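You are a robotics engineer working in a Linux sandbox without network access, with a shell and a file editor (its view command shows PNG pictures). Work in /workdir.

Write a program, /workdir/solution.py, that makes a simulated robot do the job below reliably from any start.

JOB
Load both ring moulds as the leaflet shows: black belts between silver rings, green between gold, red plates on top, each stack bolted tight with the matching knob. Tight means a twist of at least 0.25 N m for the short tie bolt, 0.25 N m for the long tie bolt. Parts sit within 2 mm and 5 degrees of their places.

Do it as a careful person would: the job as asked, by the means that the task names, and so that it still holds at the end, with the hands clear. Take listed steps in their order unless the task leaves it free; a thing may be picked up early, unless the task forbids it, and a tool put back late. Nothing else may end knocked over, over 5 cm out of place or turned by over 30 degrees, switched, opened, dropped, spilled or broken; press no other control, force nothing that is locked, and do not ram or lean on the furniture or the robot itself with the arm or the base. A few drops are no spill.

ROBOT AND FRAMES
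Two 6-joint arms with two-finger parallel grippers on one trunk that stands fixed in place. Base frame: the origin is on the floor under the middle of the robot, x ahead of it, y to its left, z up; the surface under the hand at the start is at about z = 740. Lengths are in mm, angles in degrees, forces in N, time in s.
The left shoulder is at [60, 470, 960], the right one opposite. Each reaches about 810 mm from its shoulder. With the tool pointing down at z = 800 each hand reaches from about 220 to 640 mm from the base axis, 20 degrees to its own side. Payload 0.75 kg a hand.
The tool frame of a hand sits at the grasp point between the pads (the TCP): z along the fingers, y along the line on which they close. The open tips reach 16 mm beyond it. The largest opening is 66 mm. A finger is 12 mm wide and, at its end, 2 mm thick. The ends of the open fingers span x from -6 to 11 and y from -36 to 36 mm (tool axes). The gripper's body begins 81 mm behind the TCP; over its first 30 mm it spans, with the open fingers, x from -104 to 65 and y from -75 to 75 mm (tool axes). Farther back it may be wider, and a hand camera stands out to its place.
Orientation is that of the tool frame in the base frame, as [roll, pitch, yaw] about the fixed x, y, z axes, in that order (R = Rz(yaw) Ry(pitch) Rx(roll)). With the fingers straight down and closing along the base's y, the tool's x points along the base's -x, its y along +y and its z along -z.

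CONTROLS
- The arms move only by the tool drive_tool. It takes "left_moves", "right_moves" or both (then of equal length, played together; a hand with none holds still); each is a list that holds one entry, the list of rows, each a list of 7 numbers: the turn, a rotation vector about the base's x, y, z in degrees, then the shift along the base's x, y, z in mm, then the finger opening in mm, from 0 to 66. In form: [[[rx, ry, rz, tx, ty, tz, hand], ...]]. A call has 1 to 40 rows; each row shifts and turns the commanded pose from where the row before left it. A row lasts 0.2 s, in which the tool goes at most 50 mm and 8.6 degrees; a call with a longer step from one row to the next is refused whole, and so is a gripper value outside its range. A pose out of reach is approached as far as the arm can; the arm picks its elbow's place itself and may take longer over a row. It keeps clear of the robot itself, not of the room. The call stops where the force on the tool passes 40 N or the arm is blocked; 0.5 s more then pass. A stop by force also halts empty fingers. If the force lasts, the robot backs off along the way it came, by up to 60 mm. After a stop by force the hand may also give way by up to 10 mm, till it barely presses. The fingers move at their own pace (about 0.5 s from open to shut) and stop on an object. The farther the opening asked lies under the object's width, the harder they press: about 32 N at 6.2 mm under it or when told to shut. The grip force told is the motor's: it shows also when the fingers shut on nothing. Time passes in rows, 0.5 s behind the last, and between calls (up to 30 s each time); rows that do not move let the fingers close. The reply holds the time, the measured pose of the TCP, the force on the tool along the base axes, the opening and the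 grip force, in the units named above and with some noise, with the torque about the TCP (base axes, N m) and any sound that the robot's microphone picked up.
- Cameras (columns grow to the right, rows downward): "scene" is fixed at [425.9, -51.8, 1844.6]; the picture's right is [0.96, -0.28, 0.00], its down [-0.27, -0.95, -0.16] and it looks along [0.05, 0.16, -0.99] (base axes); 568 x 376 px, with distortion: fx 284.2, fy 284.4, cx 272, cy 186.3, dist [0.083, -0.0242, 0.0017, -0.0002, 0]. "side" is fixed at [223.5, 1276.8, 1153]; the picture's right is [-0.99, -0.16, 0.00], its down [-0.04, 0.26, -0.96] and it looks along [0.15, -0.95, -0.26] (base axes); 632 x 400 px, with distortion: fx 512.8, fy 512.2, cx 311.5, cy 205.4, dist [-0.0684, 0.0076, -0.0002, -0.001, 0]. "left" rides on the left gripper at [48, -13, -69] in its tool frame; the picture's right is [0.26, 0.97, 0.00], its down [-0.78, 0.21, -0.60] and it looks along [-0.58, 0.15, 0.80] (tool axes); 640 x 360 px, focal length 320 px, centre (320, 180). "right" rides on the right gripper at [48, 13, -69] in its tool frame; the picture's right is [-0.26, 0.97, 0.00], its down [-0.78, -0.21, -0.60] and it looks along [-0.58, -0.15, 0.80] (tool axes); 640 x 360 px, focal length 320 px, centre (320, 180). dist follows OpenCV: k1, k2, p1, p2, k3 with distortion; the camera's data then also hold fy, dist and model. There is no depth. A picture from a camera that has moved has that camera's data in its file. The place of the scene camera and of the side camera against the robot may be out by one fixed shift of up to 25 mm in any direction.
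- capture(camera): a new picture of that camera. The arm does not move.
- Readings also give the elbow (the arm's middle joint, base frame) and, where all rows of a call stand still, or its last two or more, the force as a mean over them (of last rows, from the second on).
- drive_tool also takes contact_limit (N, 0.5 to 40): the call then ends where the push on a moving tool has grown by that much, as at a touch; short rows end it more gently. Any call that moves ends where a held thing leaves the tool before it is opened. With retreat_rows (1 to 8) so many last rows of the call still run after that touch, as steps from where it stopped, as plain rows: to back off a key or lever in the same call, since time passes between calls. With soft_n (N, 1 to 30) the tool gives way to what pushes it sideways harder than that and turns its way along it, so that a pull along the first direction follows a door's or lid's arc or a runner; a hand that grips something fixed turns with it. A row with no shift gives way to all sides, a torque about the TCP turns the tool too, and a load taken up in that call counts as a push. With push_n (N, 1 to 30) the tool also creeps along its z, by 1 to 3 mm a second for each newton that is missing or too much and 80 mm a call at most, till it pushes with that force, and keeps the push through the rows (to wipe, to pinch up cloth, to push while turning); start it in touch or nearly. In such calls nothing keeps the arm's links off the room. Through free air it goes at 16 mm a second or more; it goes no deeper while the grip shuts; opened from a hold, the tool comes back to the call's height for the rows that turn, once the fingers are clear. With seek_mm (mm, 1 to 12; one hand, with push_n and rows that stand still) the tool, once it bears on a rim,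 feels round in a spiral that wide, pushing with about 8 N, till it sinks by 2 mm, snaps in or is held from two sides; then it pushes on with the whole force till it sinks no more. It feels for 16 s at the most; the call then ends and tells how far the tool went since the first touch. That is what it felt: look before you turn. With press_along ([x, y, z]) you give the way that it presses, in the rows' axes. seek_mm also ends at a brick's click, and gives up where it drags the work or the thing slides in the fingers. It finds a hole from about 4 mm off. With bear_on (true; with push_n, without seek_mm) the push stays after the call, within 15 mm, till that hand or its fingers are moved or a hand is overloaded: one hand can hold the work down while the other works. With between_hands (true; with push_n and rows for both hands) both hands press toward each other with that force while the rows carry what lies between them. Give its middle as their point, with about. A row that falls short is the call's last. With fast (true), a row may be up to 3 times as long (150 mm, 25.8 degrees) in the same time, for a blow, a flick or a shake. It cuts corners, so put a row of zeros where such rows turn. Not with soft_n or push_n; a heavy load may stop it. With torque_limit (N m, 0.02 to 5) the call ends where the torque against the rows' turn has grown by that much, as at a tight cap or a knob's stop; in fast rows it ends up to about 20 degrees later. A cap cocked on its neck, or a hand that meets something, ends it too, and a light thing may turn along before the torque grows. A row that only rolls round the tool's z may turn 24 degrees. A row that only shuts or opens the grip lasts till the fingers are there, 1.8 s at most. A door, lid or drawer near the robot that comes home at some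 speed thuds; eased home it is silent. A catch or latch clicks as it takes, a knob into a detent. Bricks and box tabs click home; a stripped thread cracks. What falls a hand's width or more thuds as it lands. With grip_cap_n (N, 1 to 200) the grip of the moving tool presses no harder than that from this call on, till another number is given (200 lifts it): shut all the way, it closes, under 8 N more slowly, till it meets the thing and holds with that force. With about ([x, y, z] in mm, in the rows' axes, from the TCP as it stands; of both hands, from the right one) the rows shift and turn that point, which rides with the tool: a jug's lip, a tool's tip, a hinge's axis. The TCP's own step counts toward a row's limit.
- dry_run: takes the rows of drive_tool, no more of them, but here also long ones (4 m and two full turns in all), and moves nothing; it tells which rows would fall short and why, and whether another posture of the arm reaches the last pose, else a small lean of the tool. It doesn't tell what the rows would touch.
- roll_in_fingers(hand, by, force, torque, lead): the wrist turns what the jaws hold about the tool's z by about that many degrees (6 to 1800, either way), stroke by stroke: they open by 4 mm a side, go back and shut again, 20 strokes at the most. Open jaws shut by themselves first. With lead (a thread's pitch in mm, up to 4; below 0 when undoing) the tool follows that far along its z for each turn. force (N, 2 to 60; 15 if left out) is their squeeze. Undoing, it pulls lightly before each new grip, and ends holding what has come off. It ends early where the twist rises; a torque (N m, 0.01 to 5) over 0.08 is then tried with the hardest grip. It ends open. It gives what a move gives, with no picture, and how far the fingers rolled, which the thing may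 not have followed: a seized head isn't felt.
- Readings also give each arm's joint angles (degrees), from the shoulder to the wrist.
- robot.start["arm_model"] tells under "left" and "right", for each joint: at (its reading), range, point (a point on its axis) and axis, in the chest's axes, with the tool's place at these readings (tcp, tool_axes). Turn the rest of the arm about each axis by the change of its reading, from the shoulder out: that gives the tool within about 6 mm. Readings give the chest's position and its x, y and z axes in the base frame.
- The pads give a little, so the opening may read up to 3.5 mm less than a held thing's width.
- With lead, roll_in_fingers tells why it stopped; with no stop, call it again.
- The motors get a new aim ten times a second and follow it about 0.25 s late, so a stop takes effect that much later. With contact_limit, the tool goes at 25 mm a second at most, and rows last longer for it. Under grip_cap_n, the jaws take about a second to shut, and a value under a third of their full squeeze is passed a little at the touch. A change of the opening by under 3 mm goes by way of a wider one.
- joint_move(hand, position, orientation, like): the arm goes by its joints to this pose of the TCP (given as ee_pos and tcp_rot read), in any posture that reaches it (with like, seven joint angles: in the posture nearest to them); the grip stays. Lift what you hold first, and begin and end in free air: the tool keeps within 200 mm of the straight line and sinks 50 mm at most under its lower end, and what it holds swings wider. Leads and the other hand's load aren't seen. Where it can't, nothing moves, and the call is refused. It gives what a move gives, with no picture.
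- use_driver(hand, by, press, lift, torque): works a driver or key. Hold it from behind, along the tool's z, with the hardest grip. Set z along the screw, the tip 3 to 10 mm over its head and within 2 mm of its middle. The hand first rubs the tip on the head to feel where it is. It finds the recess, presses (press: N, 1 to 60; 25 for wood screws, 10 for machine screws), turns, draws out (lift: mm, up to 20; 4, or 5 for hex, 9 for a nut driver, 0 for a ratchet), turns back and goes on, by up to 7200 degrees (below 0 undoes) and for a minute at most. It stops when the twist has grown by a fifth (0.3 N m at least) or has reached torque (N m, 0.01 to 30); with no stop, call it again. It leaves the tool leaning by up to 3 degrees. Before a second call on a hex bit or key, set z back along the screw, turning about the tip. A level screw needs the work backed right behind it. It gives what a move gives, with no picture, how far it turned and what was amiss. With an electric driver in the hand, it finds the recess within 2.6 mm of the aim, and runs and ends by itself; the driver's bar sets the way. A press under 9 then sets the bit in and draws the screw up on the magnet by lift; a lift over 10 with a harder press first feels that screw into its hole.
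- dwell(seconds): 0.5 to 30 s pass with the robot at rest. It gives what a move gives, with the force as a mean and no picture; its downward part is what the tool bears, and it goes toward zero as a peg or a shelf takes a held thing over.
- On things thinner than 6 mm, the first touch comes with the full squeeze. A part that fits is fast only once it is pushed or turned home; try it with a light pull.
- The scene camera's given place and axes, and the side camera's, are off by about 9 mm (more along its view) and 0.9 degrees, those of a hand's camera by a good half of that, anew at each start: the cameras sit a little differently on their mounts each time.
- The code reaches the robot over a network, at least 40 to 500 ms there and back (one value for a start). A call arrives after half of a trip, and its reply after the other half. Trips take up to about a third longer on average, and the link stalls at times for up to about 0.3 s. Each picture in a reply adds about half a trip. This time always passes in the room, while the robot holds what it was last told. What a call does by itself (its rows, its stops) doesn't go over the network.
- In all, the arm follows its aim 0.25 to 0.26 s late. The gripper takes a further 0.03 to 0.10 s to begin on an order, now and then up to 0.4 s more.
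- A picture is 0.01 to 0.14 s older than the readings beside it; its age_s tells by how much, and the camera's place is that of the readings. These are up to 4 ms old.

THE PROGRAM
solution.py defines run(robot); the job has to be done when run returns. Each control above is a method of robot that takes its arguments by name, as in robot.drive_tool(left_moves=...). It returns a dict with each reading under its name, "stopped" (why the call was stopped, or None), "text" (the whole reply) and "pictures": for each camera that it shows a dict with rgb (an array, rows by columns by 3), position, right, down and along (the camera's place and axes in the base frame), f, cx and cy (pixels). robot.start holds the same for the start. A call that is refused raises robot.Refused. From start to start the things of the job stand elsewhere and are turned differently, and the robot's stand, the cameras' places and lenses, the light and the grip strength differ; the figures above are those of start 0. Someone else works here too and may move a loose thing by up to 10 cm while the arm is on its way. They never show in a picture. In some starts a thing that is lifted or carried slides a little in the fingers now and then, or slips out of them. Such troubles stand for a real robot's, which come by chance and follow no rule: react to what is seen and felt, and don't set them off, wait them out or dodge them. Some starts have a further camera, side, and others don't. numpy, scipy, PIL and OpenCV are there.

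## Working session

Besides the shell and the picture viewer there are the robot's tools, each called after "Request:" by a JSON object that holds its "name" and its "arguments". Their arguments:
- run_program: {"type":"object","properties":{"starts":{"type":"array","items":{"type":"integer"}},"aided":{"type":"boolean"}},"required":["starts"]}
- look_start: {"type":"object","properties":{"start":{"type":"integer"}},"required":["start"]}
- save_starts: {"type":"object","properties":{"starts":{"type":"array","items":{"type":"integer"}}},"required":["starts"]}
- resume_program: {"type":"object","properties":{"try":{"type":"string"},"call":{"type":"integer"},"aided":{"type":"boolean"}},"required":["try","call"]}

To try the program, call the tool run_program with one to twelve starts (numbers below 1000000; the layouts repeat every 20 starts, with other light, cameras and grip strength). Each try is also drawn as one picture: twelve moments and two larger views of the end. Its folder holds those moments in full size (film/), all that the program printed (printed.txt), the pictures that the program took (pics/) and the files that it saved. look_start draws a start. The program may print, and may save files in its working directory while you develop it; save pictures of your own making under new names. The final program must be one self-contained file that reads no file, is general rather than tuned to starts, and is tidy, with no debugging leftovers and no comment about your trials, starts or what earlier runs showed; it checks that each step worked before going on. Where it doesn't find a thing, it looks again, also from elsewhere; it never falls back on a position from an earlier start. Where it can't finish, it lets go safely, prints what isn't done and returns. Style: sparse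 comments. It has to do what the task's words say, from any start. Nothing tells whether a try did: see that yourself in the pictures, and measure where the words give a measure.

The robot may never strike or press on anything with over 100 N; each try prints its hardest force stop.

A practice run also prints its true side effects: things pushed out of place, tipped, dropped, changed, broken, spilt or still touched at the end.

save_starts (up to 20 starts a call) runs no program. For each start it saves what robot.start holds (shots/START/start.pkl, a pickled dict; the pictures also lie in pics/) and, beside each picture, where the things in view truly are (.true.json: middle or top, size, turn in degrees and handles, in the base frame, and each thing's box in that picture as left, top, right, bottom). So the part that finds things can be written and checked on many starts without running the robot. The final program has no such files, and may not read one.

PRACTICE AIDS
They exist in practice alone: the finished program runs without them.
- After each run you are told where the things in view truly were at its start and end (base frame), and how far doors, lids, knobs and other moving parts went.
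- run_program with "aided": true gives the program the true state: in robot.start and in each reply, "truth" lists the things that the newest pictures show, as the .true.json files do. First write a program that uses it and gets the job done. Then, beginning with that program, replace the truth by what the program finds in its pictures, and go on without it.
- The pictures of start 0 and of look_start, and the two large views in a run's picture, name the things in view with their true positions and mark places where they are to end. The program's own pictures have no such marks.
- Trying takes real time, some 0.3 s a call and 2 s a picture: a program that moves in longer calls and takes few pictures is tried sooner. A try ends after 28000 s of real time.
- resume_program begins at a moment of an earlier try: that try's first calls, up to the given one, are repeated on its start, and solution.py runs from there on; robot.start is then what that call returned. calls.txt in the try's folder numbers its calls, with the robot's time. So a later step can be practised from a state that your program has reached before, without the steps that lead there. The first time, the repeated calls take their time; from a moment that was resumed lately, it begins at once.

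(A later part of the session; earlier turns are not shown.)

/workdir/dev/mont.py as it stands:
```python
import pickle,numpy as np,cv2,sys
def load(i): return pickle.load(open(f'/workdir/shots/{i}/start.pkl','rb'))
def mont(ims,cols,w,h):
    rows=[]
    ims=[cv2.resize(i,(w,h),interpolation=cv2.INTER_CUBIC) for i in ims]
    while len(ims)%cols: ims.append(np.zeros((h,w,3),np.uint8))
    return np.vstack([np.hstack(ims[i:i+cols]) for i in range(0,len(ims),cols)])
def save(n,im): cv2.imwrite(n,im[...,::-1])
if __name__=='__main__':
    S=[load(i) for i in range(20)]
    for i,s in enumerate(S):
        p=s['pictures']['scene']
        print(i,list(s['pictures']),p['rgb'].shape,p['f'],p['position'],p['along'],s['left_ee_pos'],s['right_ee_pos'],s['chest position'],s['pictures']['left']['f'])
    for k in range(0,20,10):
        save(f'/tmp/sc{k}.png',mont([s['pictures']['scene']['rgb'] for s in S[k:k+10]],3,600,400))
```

View /tmp/a.png

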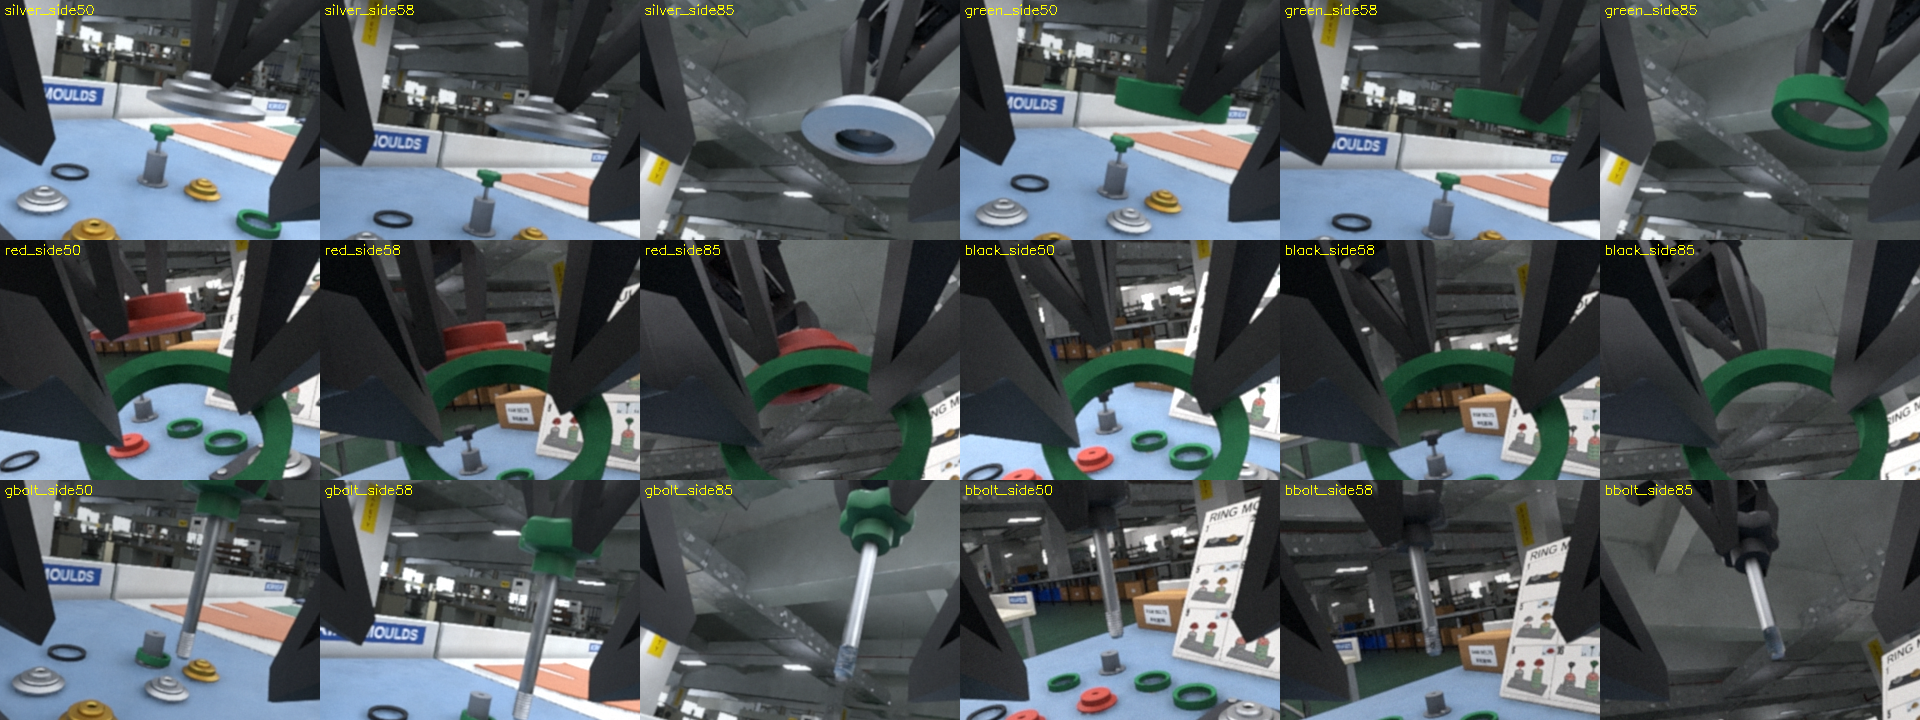

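```bash
cd /workdir; ls; ls dev runs
```

```text
dev
pics
runs
shots
solution.py
start0
dev:
an1.py
an2.py
back.py
cal1.pkl
cal1.py
cal2.py
exp_base.py
exp_servo.py
fing.pkl
fing.py
geo0.py
m.py
mont.py
moulds.py
show.py
stiff.py
tri.py
v0.py
v1.py

runs:
002_start0
003_start0
003_start4
003_start9
004_start9
005_start9
006_start9
007_start0
008_start0
009_start0
```

```bash
cd /workdir/dev; cat exp_base.py exp_servo.py v0.py v1.py
```

```text
import numpy as np, pickle, time
from scipy.spatial.transform import Rotation as Rot
def rz(a):
    c,s=np.cos(np.radians(a)),np.sin(np.radians(a)); return np.array([[c,-s,0],[s,c,0],[0,0,1]])
def ry(a):
    c,s=np.cos(np.radians(a)),np.sin(np.radians(a)); return np.array([[c,0,s],[0,1,0],[-s,0,c]])
SH={'left':np.array([60,470,960.]),'right':np.array([60,-470,960.])}
TL=199.8
def fk(h,q):
    R=rz(q[0]); p=SH[h]+R@ry(q[1])@[59.55,0,300]; R=R@ry(q[1]+q[2]); p=p+R[:,2]*300
    R=R@rz(q[3])@ry(q[4])@rz(q[5]); return p+R[:,2]*TL,R
def ikp(h,p,tilt,spin=0):
    d=np.array(p)-SH[h]; r=np.hypot(*d[:2])-TL*np.sin(np.radians(tilt)); z=d[2]+TL*np.cos(np.radians(tilt))
    L=np.hypot(59.55,300); a0=np.degrees(np.arctan2(59.55,300)); D=np.hypot(r,z)
    assert D<604,(p,tilt,D)
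    b=np.arccos((D*D-L*L-9e4)/(600*L)); u=np.degrees(np.arctan2(r,z)-np.arctan2(300*np.sin(b),L+300*np.cos(b)))
    q2=u-a0;q3=np.degrees(b)+a0
    return np.array([np.degrees(np.arctan2(d[1],d[0])),q2,q3,0,180-tilt-q2-q3,spin])
def qread(h,r):
    q=np.array(r[h+'_joint angles'])[[0,1,3,4,5,6]]
    return q*([-1,1,1,-1,1,-1] if h=='left' else 1)
class X:
    def __init__(s,robot):
        s.robot=robot; s.r=robot.start; s.log=[]; s.op={'left':66,'right':66}; s.cmd={}; s.q={}
        for h in SH: s.sync(h)
    def sync(s,h):
        s.cmd[h]=(np.array(s.r[h+'_ee_pos']),Rot.from_euler('xyz',s.r[h+'_tcp_rot'],degrees=True).as_matrix()); s.q[h]=qread(h,s.r)
    def goq(s,h,q,op=None,still=2,tag='',step=35,**kw):
        if op is not None: s.op[h]=op
        q=np.array(q,float); q0=s.q[h]; p0,R0=s.cmd[h]; p,R=fk(h,q)
        n=int(max(np.linalg.norm(p-p0)/step,np.abs(q-q0).max()/4*35/step,np.degrees(Rot.from_matrix(R@R0.T).magnitude())/5))+1
        rows=[]
        for k in range(1,n+1):
            p,R=fk(h,q0+(q-q0)*k/n)
            rows.append([*Rot.from_matrix(R@R0.T).as_rotvec(degrees=True),*(p-p0),s.op[h]]); p0,R0=p,R
        rows+=[[0]*6+[s.op[h]]]*still
        t=time.time()
        for i in range(0,len(rows),40):
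            s.r=s.robot.drive_tool(**{h+'_moves':[[[float(x) for x in w] for w in rows[i:i+40]]]},**kw)
            if s.r['stopped']: break
        s.cmd[h]=(p,R); s.q[h]=q
        s.log.append(dict(kind='move',h=h,tag=tag,qc=q,cmd=s.cmd[h],r=s.r,t=time.time()-t))
        if s.r['stopped']: print(tag,s.r['stopped']); s.sync(h)
        return s.r
    def go(s,h,p,tilt,spin=0,**kw): return s.goq(h,ikp(h,p,tilt,spin),**kw)
    def cap(s,h,tag=''):
        t=time.time(); c=s.robot.capture(camera=h)
        s.log.append(dict(kind='pic',h=h,tag=tag,qc=s.q.get(h),r=s.r,pic=c['pictures'][h],truth=c.get('truth'),t=time.time()-t)); return c
    def save(s): pickle.dump(s.log,open('log.pkl','wb'))
def jac(h,q):
    p,R=fk(h,q);J=[]
    for e in np.eye(6):
        a,B=fk(h,q+e*1e-3);J.append(np.r_[a-p,Rot.from_matrix(B@R.T).as_rotvec(degrees=True)]/1e-3)
    return np.array(J).T
def qfine(h,r):
    q=qread(h,r);p,R=fk(h,q);W=np.array([1,1,1,1.5,1.5,1.5])
    e=np.r_[r[h+'_ee_pos']-p,(Rot.from_euler('xyz',r[h+'_tcp_rot'],degrees=True)*Rot.from_matrix(R).inv()).as_rotvec(degrees=True)]
    return q+np.linalg.lstsq(np.vstack([jac(h,q)*W[:,None],np.eye(6)*1.5]),np.r_[e*W,np.zeros(6)])[0]
BAND=np.array([.15,.8,.35,0,.22,0])
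class Arm:
    def __init__(s,x,h):
        s.x=x;s.h=h;s.robot=x.robot;s.op=66;s.edge=np.array([BAND,-BAND]);s.q=qfine(h,x.robot.start)
    def sag(s,q):
        l=-jac(s.h,q)[2]*57.3/1000
        return np.array([0,3.3*l[1]-.6,.3,0,.15,0])
    def rec(s,r,tag,**k):
        s.x.r=r;s.q=qfine(s.h,r);s.x.log.append(dict(kind='move',h=s.h,tag=tag,qc=s.c.copy(),q=s.q,r=r,**k))
        if r['stopped']: print(tag,r['stopped']);s.c=s.q.copy()
        return r
    def jm(s,q):
        s.c=q+s.sag(q);p,R=fk(s.h,s.c)
        s.rec(s.robot.joint_move(hand=s.h,position=p.tolist(),orientation=Rot.from_matrix(R).as_euler('xyz',degrees=True).tolist()),'jm')
    def send(s,Q,tag,goal=None,**kw):
        rows=[];p0,R0=fk(s.h,s.c);Z=[];c=s.c
        for q in Q:
            n=int(max(np.linalg.norm(fk(s.h,q)[0]-fk(s.h,c)[0])/45,np.degrees(Rot.from_matrix(fk(s.h,q)[1]@fk(s.h,c)[1].T).magnitude())/7.5))+1
            Z+=[c+(q-c)*i/n for i in range(1,n+1)];c=q
        for q in Z:
            p,R=fk(s.h,q);rows.append([*Rot.from_matrix(R@R0.T).as_rotvec(degrees=True).tolist(),*(p-p0).tolist(),float(s.op)]);p0,R0=p,R
        s.c=np.array(Q[-1])
        return s.rec(s.robot.drive_tool(**{s.h+'_moves':[rows]},**kw),tag,goal=goal)
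    def step(s,q,tol,speed=30):
        d=q-s.q;d[[3,5]]=(q-s.c)[[3,5]];act=abs(d)>tol;k=(d>0).astype(int);j=np.arange(6);base=q+s.sag(q)
        mid=np.where(act,base-s.edge.mean(0),s.c);pulse=np.where(act,base-s.edge[k,j],s.c)
        n=min(35,int(max(np.linalg.norm(fk(s.h,q)[0]-fk(s.h,s.q)[0])/speed,abs(d).max()/4,abs(d[1]+d[2]+d[4])/4))+1)
        q0=s.q
        s.send([pulse-d*act*(1-i/n) for i in range(1,n+1)]+[pulse]*2+[mid],'step',q)
        e=(s.q-q)*act*[1,1,1,0,1,0];big=abs(d)>2
        if abs(e).max()>2.5: print('far off',e.round(1));return s.jm(s.q*[1,1,1,0,1,0])
        s.edge[k,j]+=e*np.where(abs(s.q-q0)<.04,1.3,.7);s.edge[1-k,j]+=e*big*.5
    def go(s,p,tilt,spin=0,n=1,speed=30):
        q=ikp(s.h,p,tilt,spin)
        for i in range(n):
            s.step(q,np.array([.025,.05,.08,.01,.1,.01]),speed)
            e=rz(q[0]).T@(fk(s.h,s.q)[0]-p)
            if n>1: print('  ',i,e.round(1),(s.q-q).round(2))
            if abs(e).max()<.6: break
    def grip(s,op,**kw):
        s.op=op;r=s.send([s.c]*2,'grip',**kw);print('grip',op,kw,r[s.h+'_opening'],r[s.h+'_grip_force'],r[s.h+'_ee_pos'],[l for l in r['text'].split('\n') if not l.startswith(('left','right','chest','clock'))])
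import sys; sys.path.insert(0,'/workdir/dev')
import numpy as np, cv2, pickle
from scipy.spatial.transform import Rotation as Rot
from scipy.optimize import least_squares
from mont import load,mont,save
np.set_printoptions(precision=2,suppress=True,linewidth=200)
def rv(v): return cv2.Rodrigues(np.radians(np.asarray(v,float)))[0]
def vr(R): return np.degrees(cv2.Rodrigues(R)[0].ravel())
def T(R=np.eye(3),p=(0,0,0)):
    M=np.eye(4);M[:3,:3]=R;M[:3,3]=p;return M
def inv(M): return T(M[:3,:3].T,-M[:3,:3].T@M[:3,3])
def ap(M,P): return np.asarray(P)@M[:3,:3].T+M[:3,3]
def d6(x): return T(rv(x[3:]),x[:3])
def campose(p):
    U,_,V=np.linalg.svd(np.array([p['right'],p['down'],p['along']]).T); return T(U@V,p['position'])
def toolpose(h,r): return T(Rot.from_euler('xyz',r[h+'_tcp_rot'],degrees=True).as_matrix(),r[h+'_ee_pos'])
def pr(P): return P[...,:2]/np.maximum(P[...,2:],1)*320+[319.5,179.5]
def samp(img,uv):
    sh=uv.shape[:-1]; uv=uv.reshape(-1,sh[-1],2).astype(np.float32)
    return cv2.remap(img,uv[...,0],uv[...,1],cv2.INTER_LINEAR).reshape(*sh,*img.shape[2:])
class View:
    def __init__(s,rgb):
        s.rgb=rgb; im=cv2.GaussianBlur(rgb.astype(np.float32),(0,0),.6)
        s.gx=cv2.Sobel(im,-1,1,0)/8; s.gy=cv2.Sobel(im,-1,0,1)/8
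        s.free=np.zeros(rgb.shape[:2],np.float32); s.free[3:-3,3:-3]=1
    def match(s,uv,n,sig):
        t=np.arange(-2.5*sig-1,2.5*sig+1.01,.5); U=uv[:,None]+t[:,None]*n[:,None]
        gx,gy=samp(s.gx,U),samp(s.gy,U); nx,ny=n[:,0,None,None],n[:,1,None,None]
        g=np.linalg.norm(gx*nx+gy*ny,axis=2); c=np.linalg.norm(gx*ny-gy*nx,axis=2)
        a,b,d=g[:,:-4],g[:,2:-2],g[:,4:]
        sc=np.sqrt(np.maximum(b-2*c[:,2:-2]-2,0))*(b>=g[:,1:-3])*(b>g[:,3:-1])*np.exp(-t[2:-2]**2/2/sig**2)*(samp(s.free,U)[:,2:-2]>.99)
        k=sc.argmax(1);i=np.arange(len(k)); a,b,d=a[i,k],b[i,k],d[i,k]
        off=t[k+2]+np.clip(.5*(d-a)/np.maximum(2*b-a-d,1e-3),-.5,.5)
        return off,np.where(sc[i,k]>0,b,0)
def unit(v): return v/np.maximum(np.linalg.norm(v,axis=-1,keepdims=True),1e-9)
def edge(M,P,D):
    uv=pr(ap(M,P)); t=unit(pr(ap(M,P+.1*D))-uv); return uv,t[:,::-1]*[1,-1]
from v0 import *
NOM,FG,MNT=pickle.load(open('/workdir/dev/fing.pkl','rb'))
def fmask(mount,w):
    m=np.zeros((360,640),np.uint8)
    for sy in(1,-1):
        for pts in([(8.6,0,16.2),(8.6,2.2,16.2),(-1.6,0,16.2),(-1.6,2.2,16.2),(19.9,26.5,-40),(20,5.7,-40),(-21.6,5.7,-40),(-21.6,26,-40),(-36,9.7,-80),(-30,40,-70)],
                   [(19,5.7,-36),(19,25,-36),(33,7.5,-54),(33,33,-54),(30,8,-64),(30,35,-64),(0,8,-64),(0,35,-64)]):
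            P=np.array(pts);P[:,1]=sy*(w/2+P[:,1])
            cv2.fillConvexPoly(m,cv2.convexHull(np.round(pr(ap(inv(mount),P))).astype(np.int32)),1)
    return cv2.dilate(m,np.ones((7,7)))>0
def classes(rgb,free):
    l=np.log(cv2.GaussianBlur(rgb.astype(np.float32),(0,0),.8)+10)
    bl=(l[...,2]-l[...,0]>.12)&(l[...,2]-l[...,1]>.04)&(l[...,1]>4.6)&free
    t=np.median(l[bl],0);l=l-t
    a,b,v=l[...,0]-l[...,1],l[...,1]-l[...,2],l.mean(2)
    st=lambda x,lo,hi:np.clip((x-lo)/(hi-lo),0,1)
    C=dict(gold=st(b,.45,.7)*st(a,0,.15),red=st(a,.55,.75)*st(b,.7,.5),green=st(a,-.15,-.35)*st(b,.2,.35))
    n=(1-C['gold'])*(1-C['red'])*(1-C['green'])
    C['black']=n*st(v,-.55,-.8);C['silver']=n*st(a+b,.08,.2)*st(v,-.5,-.25)
    return C
def ringprof(h): return [(4.5,0),(28.7,0),(29.5,.8),(29.5,3),(22,5),(22,h+2.5),(20.5,h+4),(11,h+4),(11,h+9),(9,h+11),(6,h+11),(4.5,h+9.5)]
PROF=dict(silver=ringprof(8),gold=ringprof(13),black=[(23,0),(28.5,0),(28.5,8),(23,8)],green=[(23,0),(28.5,0),(28.5,13),(23,13)],
  red=[(4.5,0),(28.7,0),(29.5,.8),(29.5,3),(22,5),(22,16.5),(20.5,18),(6,18),(4.5,16.5)])
KIND={'narrow raw belt':'black','wide raw belt':'green','narrow mould ring':'silver','wide mould ring':'gold','closing plate':'red'}
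def hidden(prof,P,C):
    p=np.array(prof,float);q=np.roll(p,-1,0);d=unit(C-P);P=P+d*.4
    hit=np.zeros(len(P),bool)
    A,B,Cc=(d[:,:2]**2).sum(1),(d[:,:2]*P[:,:2]).sum(1),(P[:,:2]**2).sum(1)
    for (r0,z0),(r1,z1) in zip(p,q):
        if abs(z1-z0)<.02:
            t=(z0-P[:,2])/(d[:,2]+1e-9);r=np.sqrt(np.abs(A*t*t+2*B*t+Cc));hit|=(t>0)&((r-r0)*(r-r1)<0)
        else:
            k=(r1-r0)/(z1-z0);e=r0+k*(P[:,2]-z0);f=k*d[:,2];a,b,c=A-f*f+1e-9,B-e*f,Cc-e*e;D=b*b-a*c
            for s in(1,-1):
                t=(-b+s*np.sqrt(np.abs(D)))/a;z=P[:,2]+t*d[:,2];hit|=(D>0)&(t>0)&((z-z0)*(z-z1)<0)
    return hit
def circles(prof,C,n=48):
    p=np.array(prof,float);a=np.arange(n)*2*np.pi/n;i=np.repeat(np.arange(len(p)),n);a=np.tile(a,len(p))
    P=np.c_[p[i,0]*np.cos(a),p[i,0]*np.sin(a),p[i,1]];D=np.c_[-np.sin(a),np.cos(a),0*a];k=~hidden(prof,P,C)
    return P[k],D[k],i[k]
def draw(rgb,pts,sc=2,box=None):
    x0,y0,x1,y1=box or (0,0,rgb.shape[1],rgb.shape[0])
    im=cv2.resize(rgb[y0:y1,x0:x1],None,fx=sc,fy=sc,interpolation=cv2.INTER_CUBIC)
    for U,c in pts:
        for u in U: cv2.circle(im,tuple(np.round(((u-[x0,y0]+.5)*sc-.5)).astype(int)),1,c,-1)
    return im
```

View /workdir/start0/pics/000_scene.png

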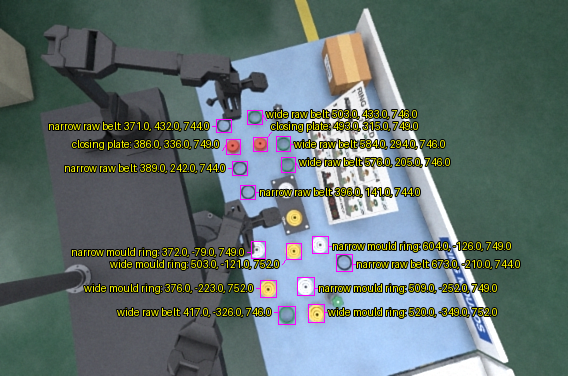

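```bash
cd /workdir; cat dev/show.py; cat solution.py | tail -60; python3 -c "
import pickle
for r in ['007','009']:
    L=pickle.load(open(f'runs/{r}_start0/log.pkl','rb'))
    print(r,[ (e['h'][0],e['tag']) for e in L if e['kind']=='pic'])
"; cat dev/fing.py
```

```text
import sys,re;sys.path.insert(0,'/workdir/dev')
from mont import *
L=pickle.load(open(sys.argv[1]+'/log.pkl','rb'));ims=[]
for e in L:
    if e['kind']=='pic' and re.search(sys.argv[2],e['tag']):
        im=e['pic']['rgb'][::-1,::-1].copy()
        if len(sys.argv)>5: im=im[60:300,160:480].copy()
        cv2.putText(im,e['tag'],(4,14),0,.45,(255,255,0),1);ims.append(im)
s=float(sys.argv[4]);save('/tmp/a.png',mont(ims,int(sys.argv[3]),int(ims[0].shape[1]*s),int(ims[0].shape[0]*s)))
    def sag(s,q):
        l=-jac(s.h,q)[2]*57.3/1000
        return np.array([0,3.3*l[1]-.6,.3,0,.15,0])
    def rec(s,r,tag,**k):
        s.x.r=r;s.q=qfine(s.h,r);s.x.log.append(dict(kind='move',h=s.h,tag=tag,qc=s.c.copy(),q=s.q,r=r,**k))
        if r['stopped']: print(tag,r['stopped']);s.c=s.q.copy()
        return r
    def jm(s,q):
        s.c=q+s.sag(q);p,R=fk(s.h,s.c)
        s.rec(s.robot.joint_move(hand=s.h,position=p.tolist(),orientation=Rot.from_matrix(R).as_euler('xyz',degrees=True).tolist()),'jm')
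    def send(s,Q,tag,goal=None,**kw):
        rows=[];p0,R0=fk(s.h,s.c);Z=[];c=s.c
        for q in Q:
            n=int(max(np.linalg.norm(fk(s.h,q)[0]-fk(s.h,c)[0])/45,np.degrees(Rot.from_matrix(fk(s.h,q)[1]@fk(s.h,c)[1].T).magnitude())/7.5))+1
            Z+=[c+(q-c)*i/n for i in range(1,n+1)];c=q
        for q in Z:
            p,R=fk(s.h,q);rows.append([*Rot.from_matrix(R@R0.T).as_rotvec(degrees=True).tolist(),*(p-p0).tolist(),float(s.op)]);p0,R0=p,R
        s.c=np.array(Q[-1])
        return s.rec(s.robot.drive_tool(**{s.h+'_moves':[rows]},**kw),tag,goal=goal)
    def step(s,q,tol,speed=30):
        d=q-s.q;d[[3,5]]=(q-s.c)[[3,5]];act=abs(d)>tol;k=(d>0).astype(int);j=np.arange(6);base=q+s.sag(q)
        mid=np.where(act,base-s.edge.mean(0),s.c);pulse=np.where(act,base-s.edge[k,j],s.c)
        n=min(35,int(max(np.linalg.norm(fk(s.h,q)[0]-fk(s.h,s.q)[0])/speed,abs(d).max()/4,abs(d[1]+d[2]+d[4])/4))+1)
        q0=s.q
        s.send([pulse-d*act*(1-i/n) for i in range(1,n+1)]+[pulse]*2+[mid],'step',q)
        e=(s.q-q)*act*[1,1,1,0,1,0];big=abs(d)>2
        if abs(e).max()>2.5: print('far off',e.round(1));return s.jm(s.q*[1,1,1,0,1,0])
        s.edge[k,j]+=e*np.where(abs(s.q-q0)<.04,1.3,.7);s.edge[1-k,j]+=e*big*.5
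    def go(s,p,tilt,spin=0,n=1,speed=30):
        q=ikp(s.h,p,tilt,spin)
        for i in range(n):
            s.step(q,np.array([.025,.05,.08,.01,.1,.01]),speed)
            e=rz(q[0]).T@(fk(s.h,s.q)[0]-p)
            if n>1: print('  ',i,e.round(1),(s.q-q).round(2))
            if abs(e).max()<.6: break
    def grip(s,op,**kw):
        s.op=op;r=s.send([s.c]*2,'grip',**kw);print('grip',op,kw,r[s.h+'_opening'],r[s.h+'_grip_force'],r[s.h+'_ee_pos'],[l for l in r['text'].split('\n') if not l.startswith(('left','right','chest','clock'))])
def run(robot):
    x=X(robot);A={h:Arm(x,h) for h in SH}
    try:
        for h,sg in(('right',-1),('left',1)): A[h].jm(ikp(h,[350,sg*350,950],10))
        for h,name,xy,z,cap in(('right','silver',(509,-252),771,200),('right','green',(417,-326),758.5,2),('left','red',(386,336),764,200),('left','black',(389,242),758.5,2),('right','gbolt',(589.5,-311.3),838,200),('left','bbolt',(591,419),815,200)):
            o='left' if h=='right' else 'right';sg=1 if h=='left' else -1;a,b=A[h],A[o];print(name)
            t=10 if 'bolt' in name else 20
            u=np.r_[xy-SH[h][:2]];u=u/np.linalg.norm(u);p=xy-u*(0 if t==20 else -1)
            a.go([*p,950],t);a.go([*p,z+45],t,n=2);x.cap(h,name+'_above');a.go([*p,z],t,n=5,speed=10);x.cap(h,name+'_at')
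            a.grip(0,grip_cap_n=cap);x.cap(h,name+'_grip')
            a.go([*p,z+50],t,speed=8);a.go([*p,z+110],t,speed=12);a.go([*p,960],t);x.cap(h,name+'_up')
            C=np.array([365,sg*55,925.]);a.go(C+[0,0,45 if 'bolt' in name else 15],t,n=2)
            v=C-SH[o];v[2]=0;v/=np.linalg.norm(v)
            b.go([300,-sg*100,930],50)
            for tt in(50,58,85):
                el=np.radians(tt-54);b.go(C-(v*np.cos(el)+[0,0,np.sin(el)])*68,tt,0,n=1);x.cap(o,f'{name}_side{tt}')
            b.go([330,-sg*150,930],45);b.go([350,-sg*350,950],10)
            if 'bolt' in name: a.go([350,sg*350,980],10);a.go([420,sg*560,880],10);a.grip(66);a.go([350,sg*350,980],10);continue
            a.go([*p,950],t);a.go([*p,z+20],t)
            if cap<100:
                for c in(4,8,16,200): a.grip(0,grip_cap_n=c);x.cap(h,f'{name}_cap{c}')
            a.go([*p,z+1],t,n=2,speed=10);a.grip(66);a.go([*p,z+50],t);a.go([*p,950],t)
    finally: x.save()
007 [('r', 'gold_above'), ('r', 'gold_at'), ('r', 'gold_grip'), ('r', 'gold_up'), ('l', 'gold_side24'), ('l', 'gold_side54'), ('l', 'gold_side74'), ('l', 'gold_side99'), ('r', 'silver_above'), ('r', 'silver_at'), ('r', 'silver_grip'), ('r', 'silver_up')]
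009 [('r', 'silver_above'), ('r', 'silver_at'), ('r', 'silver_grip'), ('r', 'silver_up'), ('l', 'silver_side50'), ('l', 'silver_side58'), ('l', 'silver_side85'), ('r', 'green_above'), ('r', 'green_at'), ('r', 'green_grip'), ('r', 'green_up'), ('l', 'green_side50'), ('l', 'green_side58'), ('l', 'green_side85'), ('r', 'green_cap4'), ('r', 'green_cap8'), ('r', 'green_cap16'), ('r', 'green_cap200'), ('l', 'red_above'), ('l', 'red_at'), ('l', 'red_grip'), ('l', 'red_up'), ('r', 'red_side50'), ('r', 'red_side58'), ('r', 'red_side85'), ('l', 'black_above'), ('l', 'black_at'), ('l', 'black_grip'), ('l', 'black_up'), ('r', 'black_side50'), ('r', 'black_side58'), ('r', 'black_side85'), ('l', 'black_cap4'), ('l', 'black_cap8'), ('l', 'black_cap16'), ('l', 'black_cap200'), ('r', 'gbolt_above'), ('r', 'gbolt_at'), ('r', 'gbolt_grip'), ('r', 'gbolt_up'), ('l', 'gbolt_side50'), ('l', 'gbolt_side58'), ('l', 'gbolt_side85'), ('l', 'bbolt_above'), ('l', 'bbolt_at'), ('l', 'bbolt_grip'), ('l', 'bbolt_up'), ('r', 'bbolt_side50'), ('r', 'bbolt_side58'), ('r', 'bbolt_side85')]
from v0 import *
S=[load(i) for i in range(20)]
NOM={h:np.mean([inv(toolpose(h,s))@campose(s['pictures'][h]) for s in S],0) for h in('left','right')}
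print(np.round(NOM['right'],4).tolist(),np.std([inv(toolpose('right',s))@campose(s['pictures']['right']) for s in S],0)[:3,3])
data=[((i,h),s[h+'_opening'],View(s['pictures'][h]['rgb'])) for i,s in enumerate(S) for h in NOM]
for n in(0,4,9):
    data+=[((n,e['h']),e['r'][e['h']+'_opening'],View(e['pic']['rgb'])) for e in pickle.load(open(f'/workdir/runs/003_start{n}/log.pkl','rb')) if e['kind']=='pic' and e['tag']=='op' and e['r'][e['h']+'_opening']>20]
# lines: outer edge (x,dy at z=12 and z=-18), tip (z at x=0 and x=7; dy), inner edge (x,dy at z=10 and z=-30)
g=np.array([9,3,18,11, 15,15,0, -3,0,-20,0.])
def model(g,w):
    P=[];D=[]
    for sy in(1,-1):
        for a,b,n in(((g[0],g[1],12),(g[2],g[3],-14),20),((1,g[6],g[4]),(7,g[6],g[5]),8),((g[7],g[8],10),(g[9],g[10],-24),20)):
            a,b=[np.array([v[0],sy*(w/2+v[1]),v[2]]) for v in(a,b)]
            P.append(np.linspace(a,b,n));D.append(np.tile(unit(b-a),(n,1)))
    return np.vstack(P),np.vstack(D)
man={65.9:[[(423,98),(639,116)],[(418,98),(420,131)],[(420,131),(540,359)],[(194,152),(0,251)],[(196,152),(210,175)],[(210,175),(167,359)]],
     22.1:[[(343,118),(520,185)],[(338,117),(344,147)],[(344,147),(410,359)],[(262,137),(90,250)],[(264,136),(274,163)],[(274,163),(256,359)]]}
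idx=np.repeat(np.arange(6),[20,8,20]*2)
def f(x):
    r=[]
    for w,Ls in man.items():
        Ls=np.array(Ls,float);n=unit(Ls[:,1]-Ls[:,0])[:,::-1]*[1,-1]
        uv=pr(ap(inv(NOM['right']@d6(x[11:])),model(x,w)[0])); r.append(((uv-Ls[idx,0])*n[idx]).sum(1))
    return np.r_[np.concatenate(r)/3,x[11:14]/2,x[14:]/.3,(x[:11]-g)/10]
x=least_squares(f,np.r_[g,np.zeros(6)]).x;print(x,f(x).std());g=x[:11]
keys=sorted({d[0] for d in data});m={k:np.zeros(6) for k in keys}
PR=np.r_[[1/3]*3,[1/.5]*3]
for k in keys:
    _,w,v=[d for d in data if d[0]==k][0]; P,D=model(g,w)
    lum=cv2.GaussianBlur(np.clip(v.rgb.max(2),30,130).astype(np.float32),(0,0),1.5)
    G=np.stack(np.meshgrid(*[np.arange(-8,8.1,.8)]*3),-1).reshape(-1,3)
    M=inv(NOM[k[1]]);uv,n=edge(M,P,D);U=pr(ap(M,P)[None]-G[:,None])
    cen=np.array([uv[:48].mean(0)]*48+[uv[48:].mean(0)]*48); n*=np.sign(((uv-cen)*n).sum(1))[:,None]
    sc=(samp(lum,U+3*n)-samp(lum,U-3*n)).mean(1);m[k][:3]=G[sc.argmax()]
for it,sig in enumerate((4,3,2,2,1.5,1,1,1)):
    N=11+6*len(keys);H=np.zeros((N,N));b=np.zeros(N);st=[]
    for k,w,v in data:
        x0=np.r_[g,m[k]];F=lambda x:pr(ap(inv(NOM[k[1]]@d6(x[11:])),model(x,w)[0]))
        uv,n=edge(inv(NOM[k[1]]@d6(m[k])),*model(g,w));off,s=v.match(uv,n,sig)
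        J=np.array([((F(x0+e*1e-3)-uv)*n).sum(1)/1e-3 for e in np.eye(17)]).T
        W=np.minimum(s/30,1)/(1+(off/(.4*sig))**2)**2;i=np.r_[np.arange(11),11+6*keys.index(k)+np.arange(6)]
        H[np.ix_(i,i)]+=J.T*W@J*4;b[i]+=J.T*W@off*4;st.append(((abs(off)<.5)&(s>0)).mean())
    for j,k in enumerate(keys):
        i=11+6*j+np.arange(6);H[i,i]+=PR**2;b[i]-=PR**2*m[k]
    H[range(11),range(11)]+=.01
    dx=np.linalg.solve(H,b);g=g+dx[:11]
    for j,k in enumerate(keys): m[k]+=dx[11+6*j:17+6*j]
print(g,np.sqrt(np.diag(np.linalg.inv(H)))[:23]);print(np.array(st))
A=np.array([m[k] for k in keys]);print(A[::2].mean(0),A[1::2].mean(0),A.std(0));print(A[:10])
pickle.dump((NOM,g,m),open('/workdir/dev/fing.pkl','wb'))
ims=[]
for k,w,v in [data[i] for i in(0,5,43,47)]:
    im=(255*(v.rgb/255.)**.6).astype(np.uint8)
    for u in pr(ap(inv(NOM[k[1]]@d6(m[k])),model(g,w)[0])): cv2.circle(im,tuple(np.round(u).astype(int)),1,(255,0,0),-1)
    ims.append(im)
save('/tmp/a.png',mont(ims,2,640,360))
```

```bash
cd /workdir; python3 dev/show.py runs/009_start0 '(silver|red|green|gbolt|bbolt)_side' 3 1.7 1
```

```text
(no output)
```

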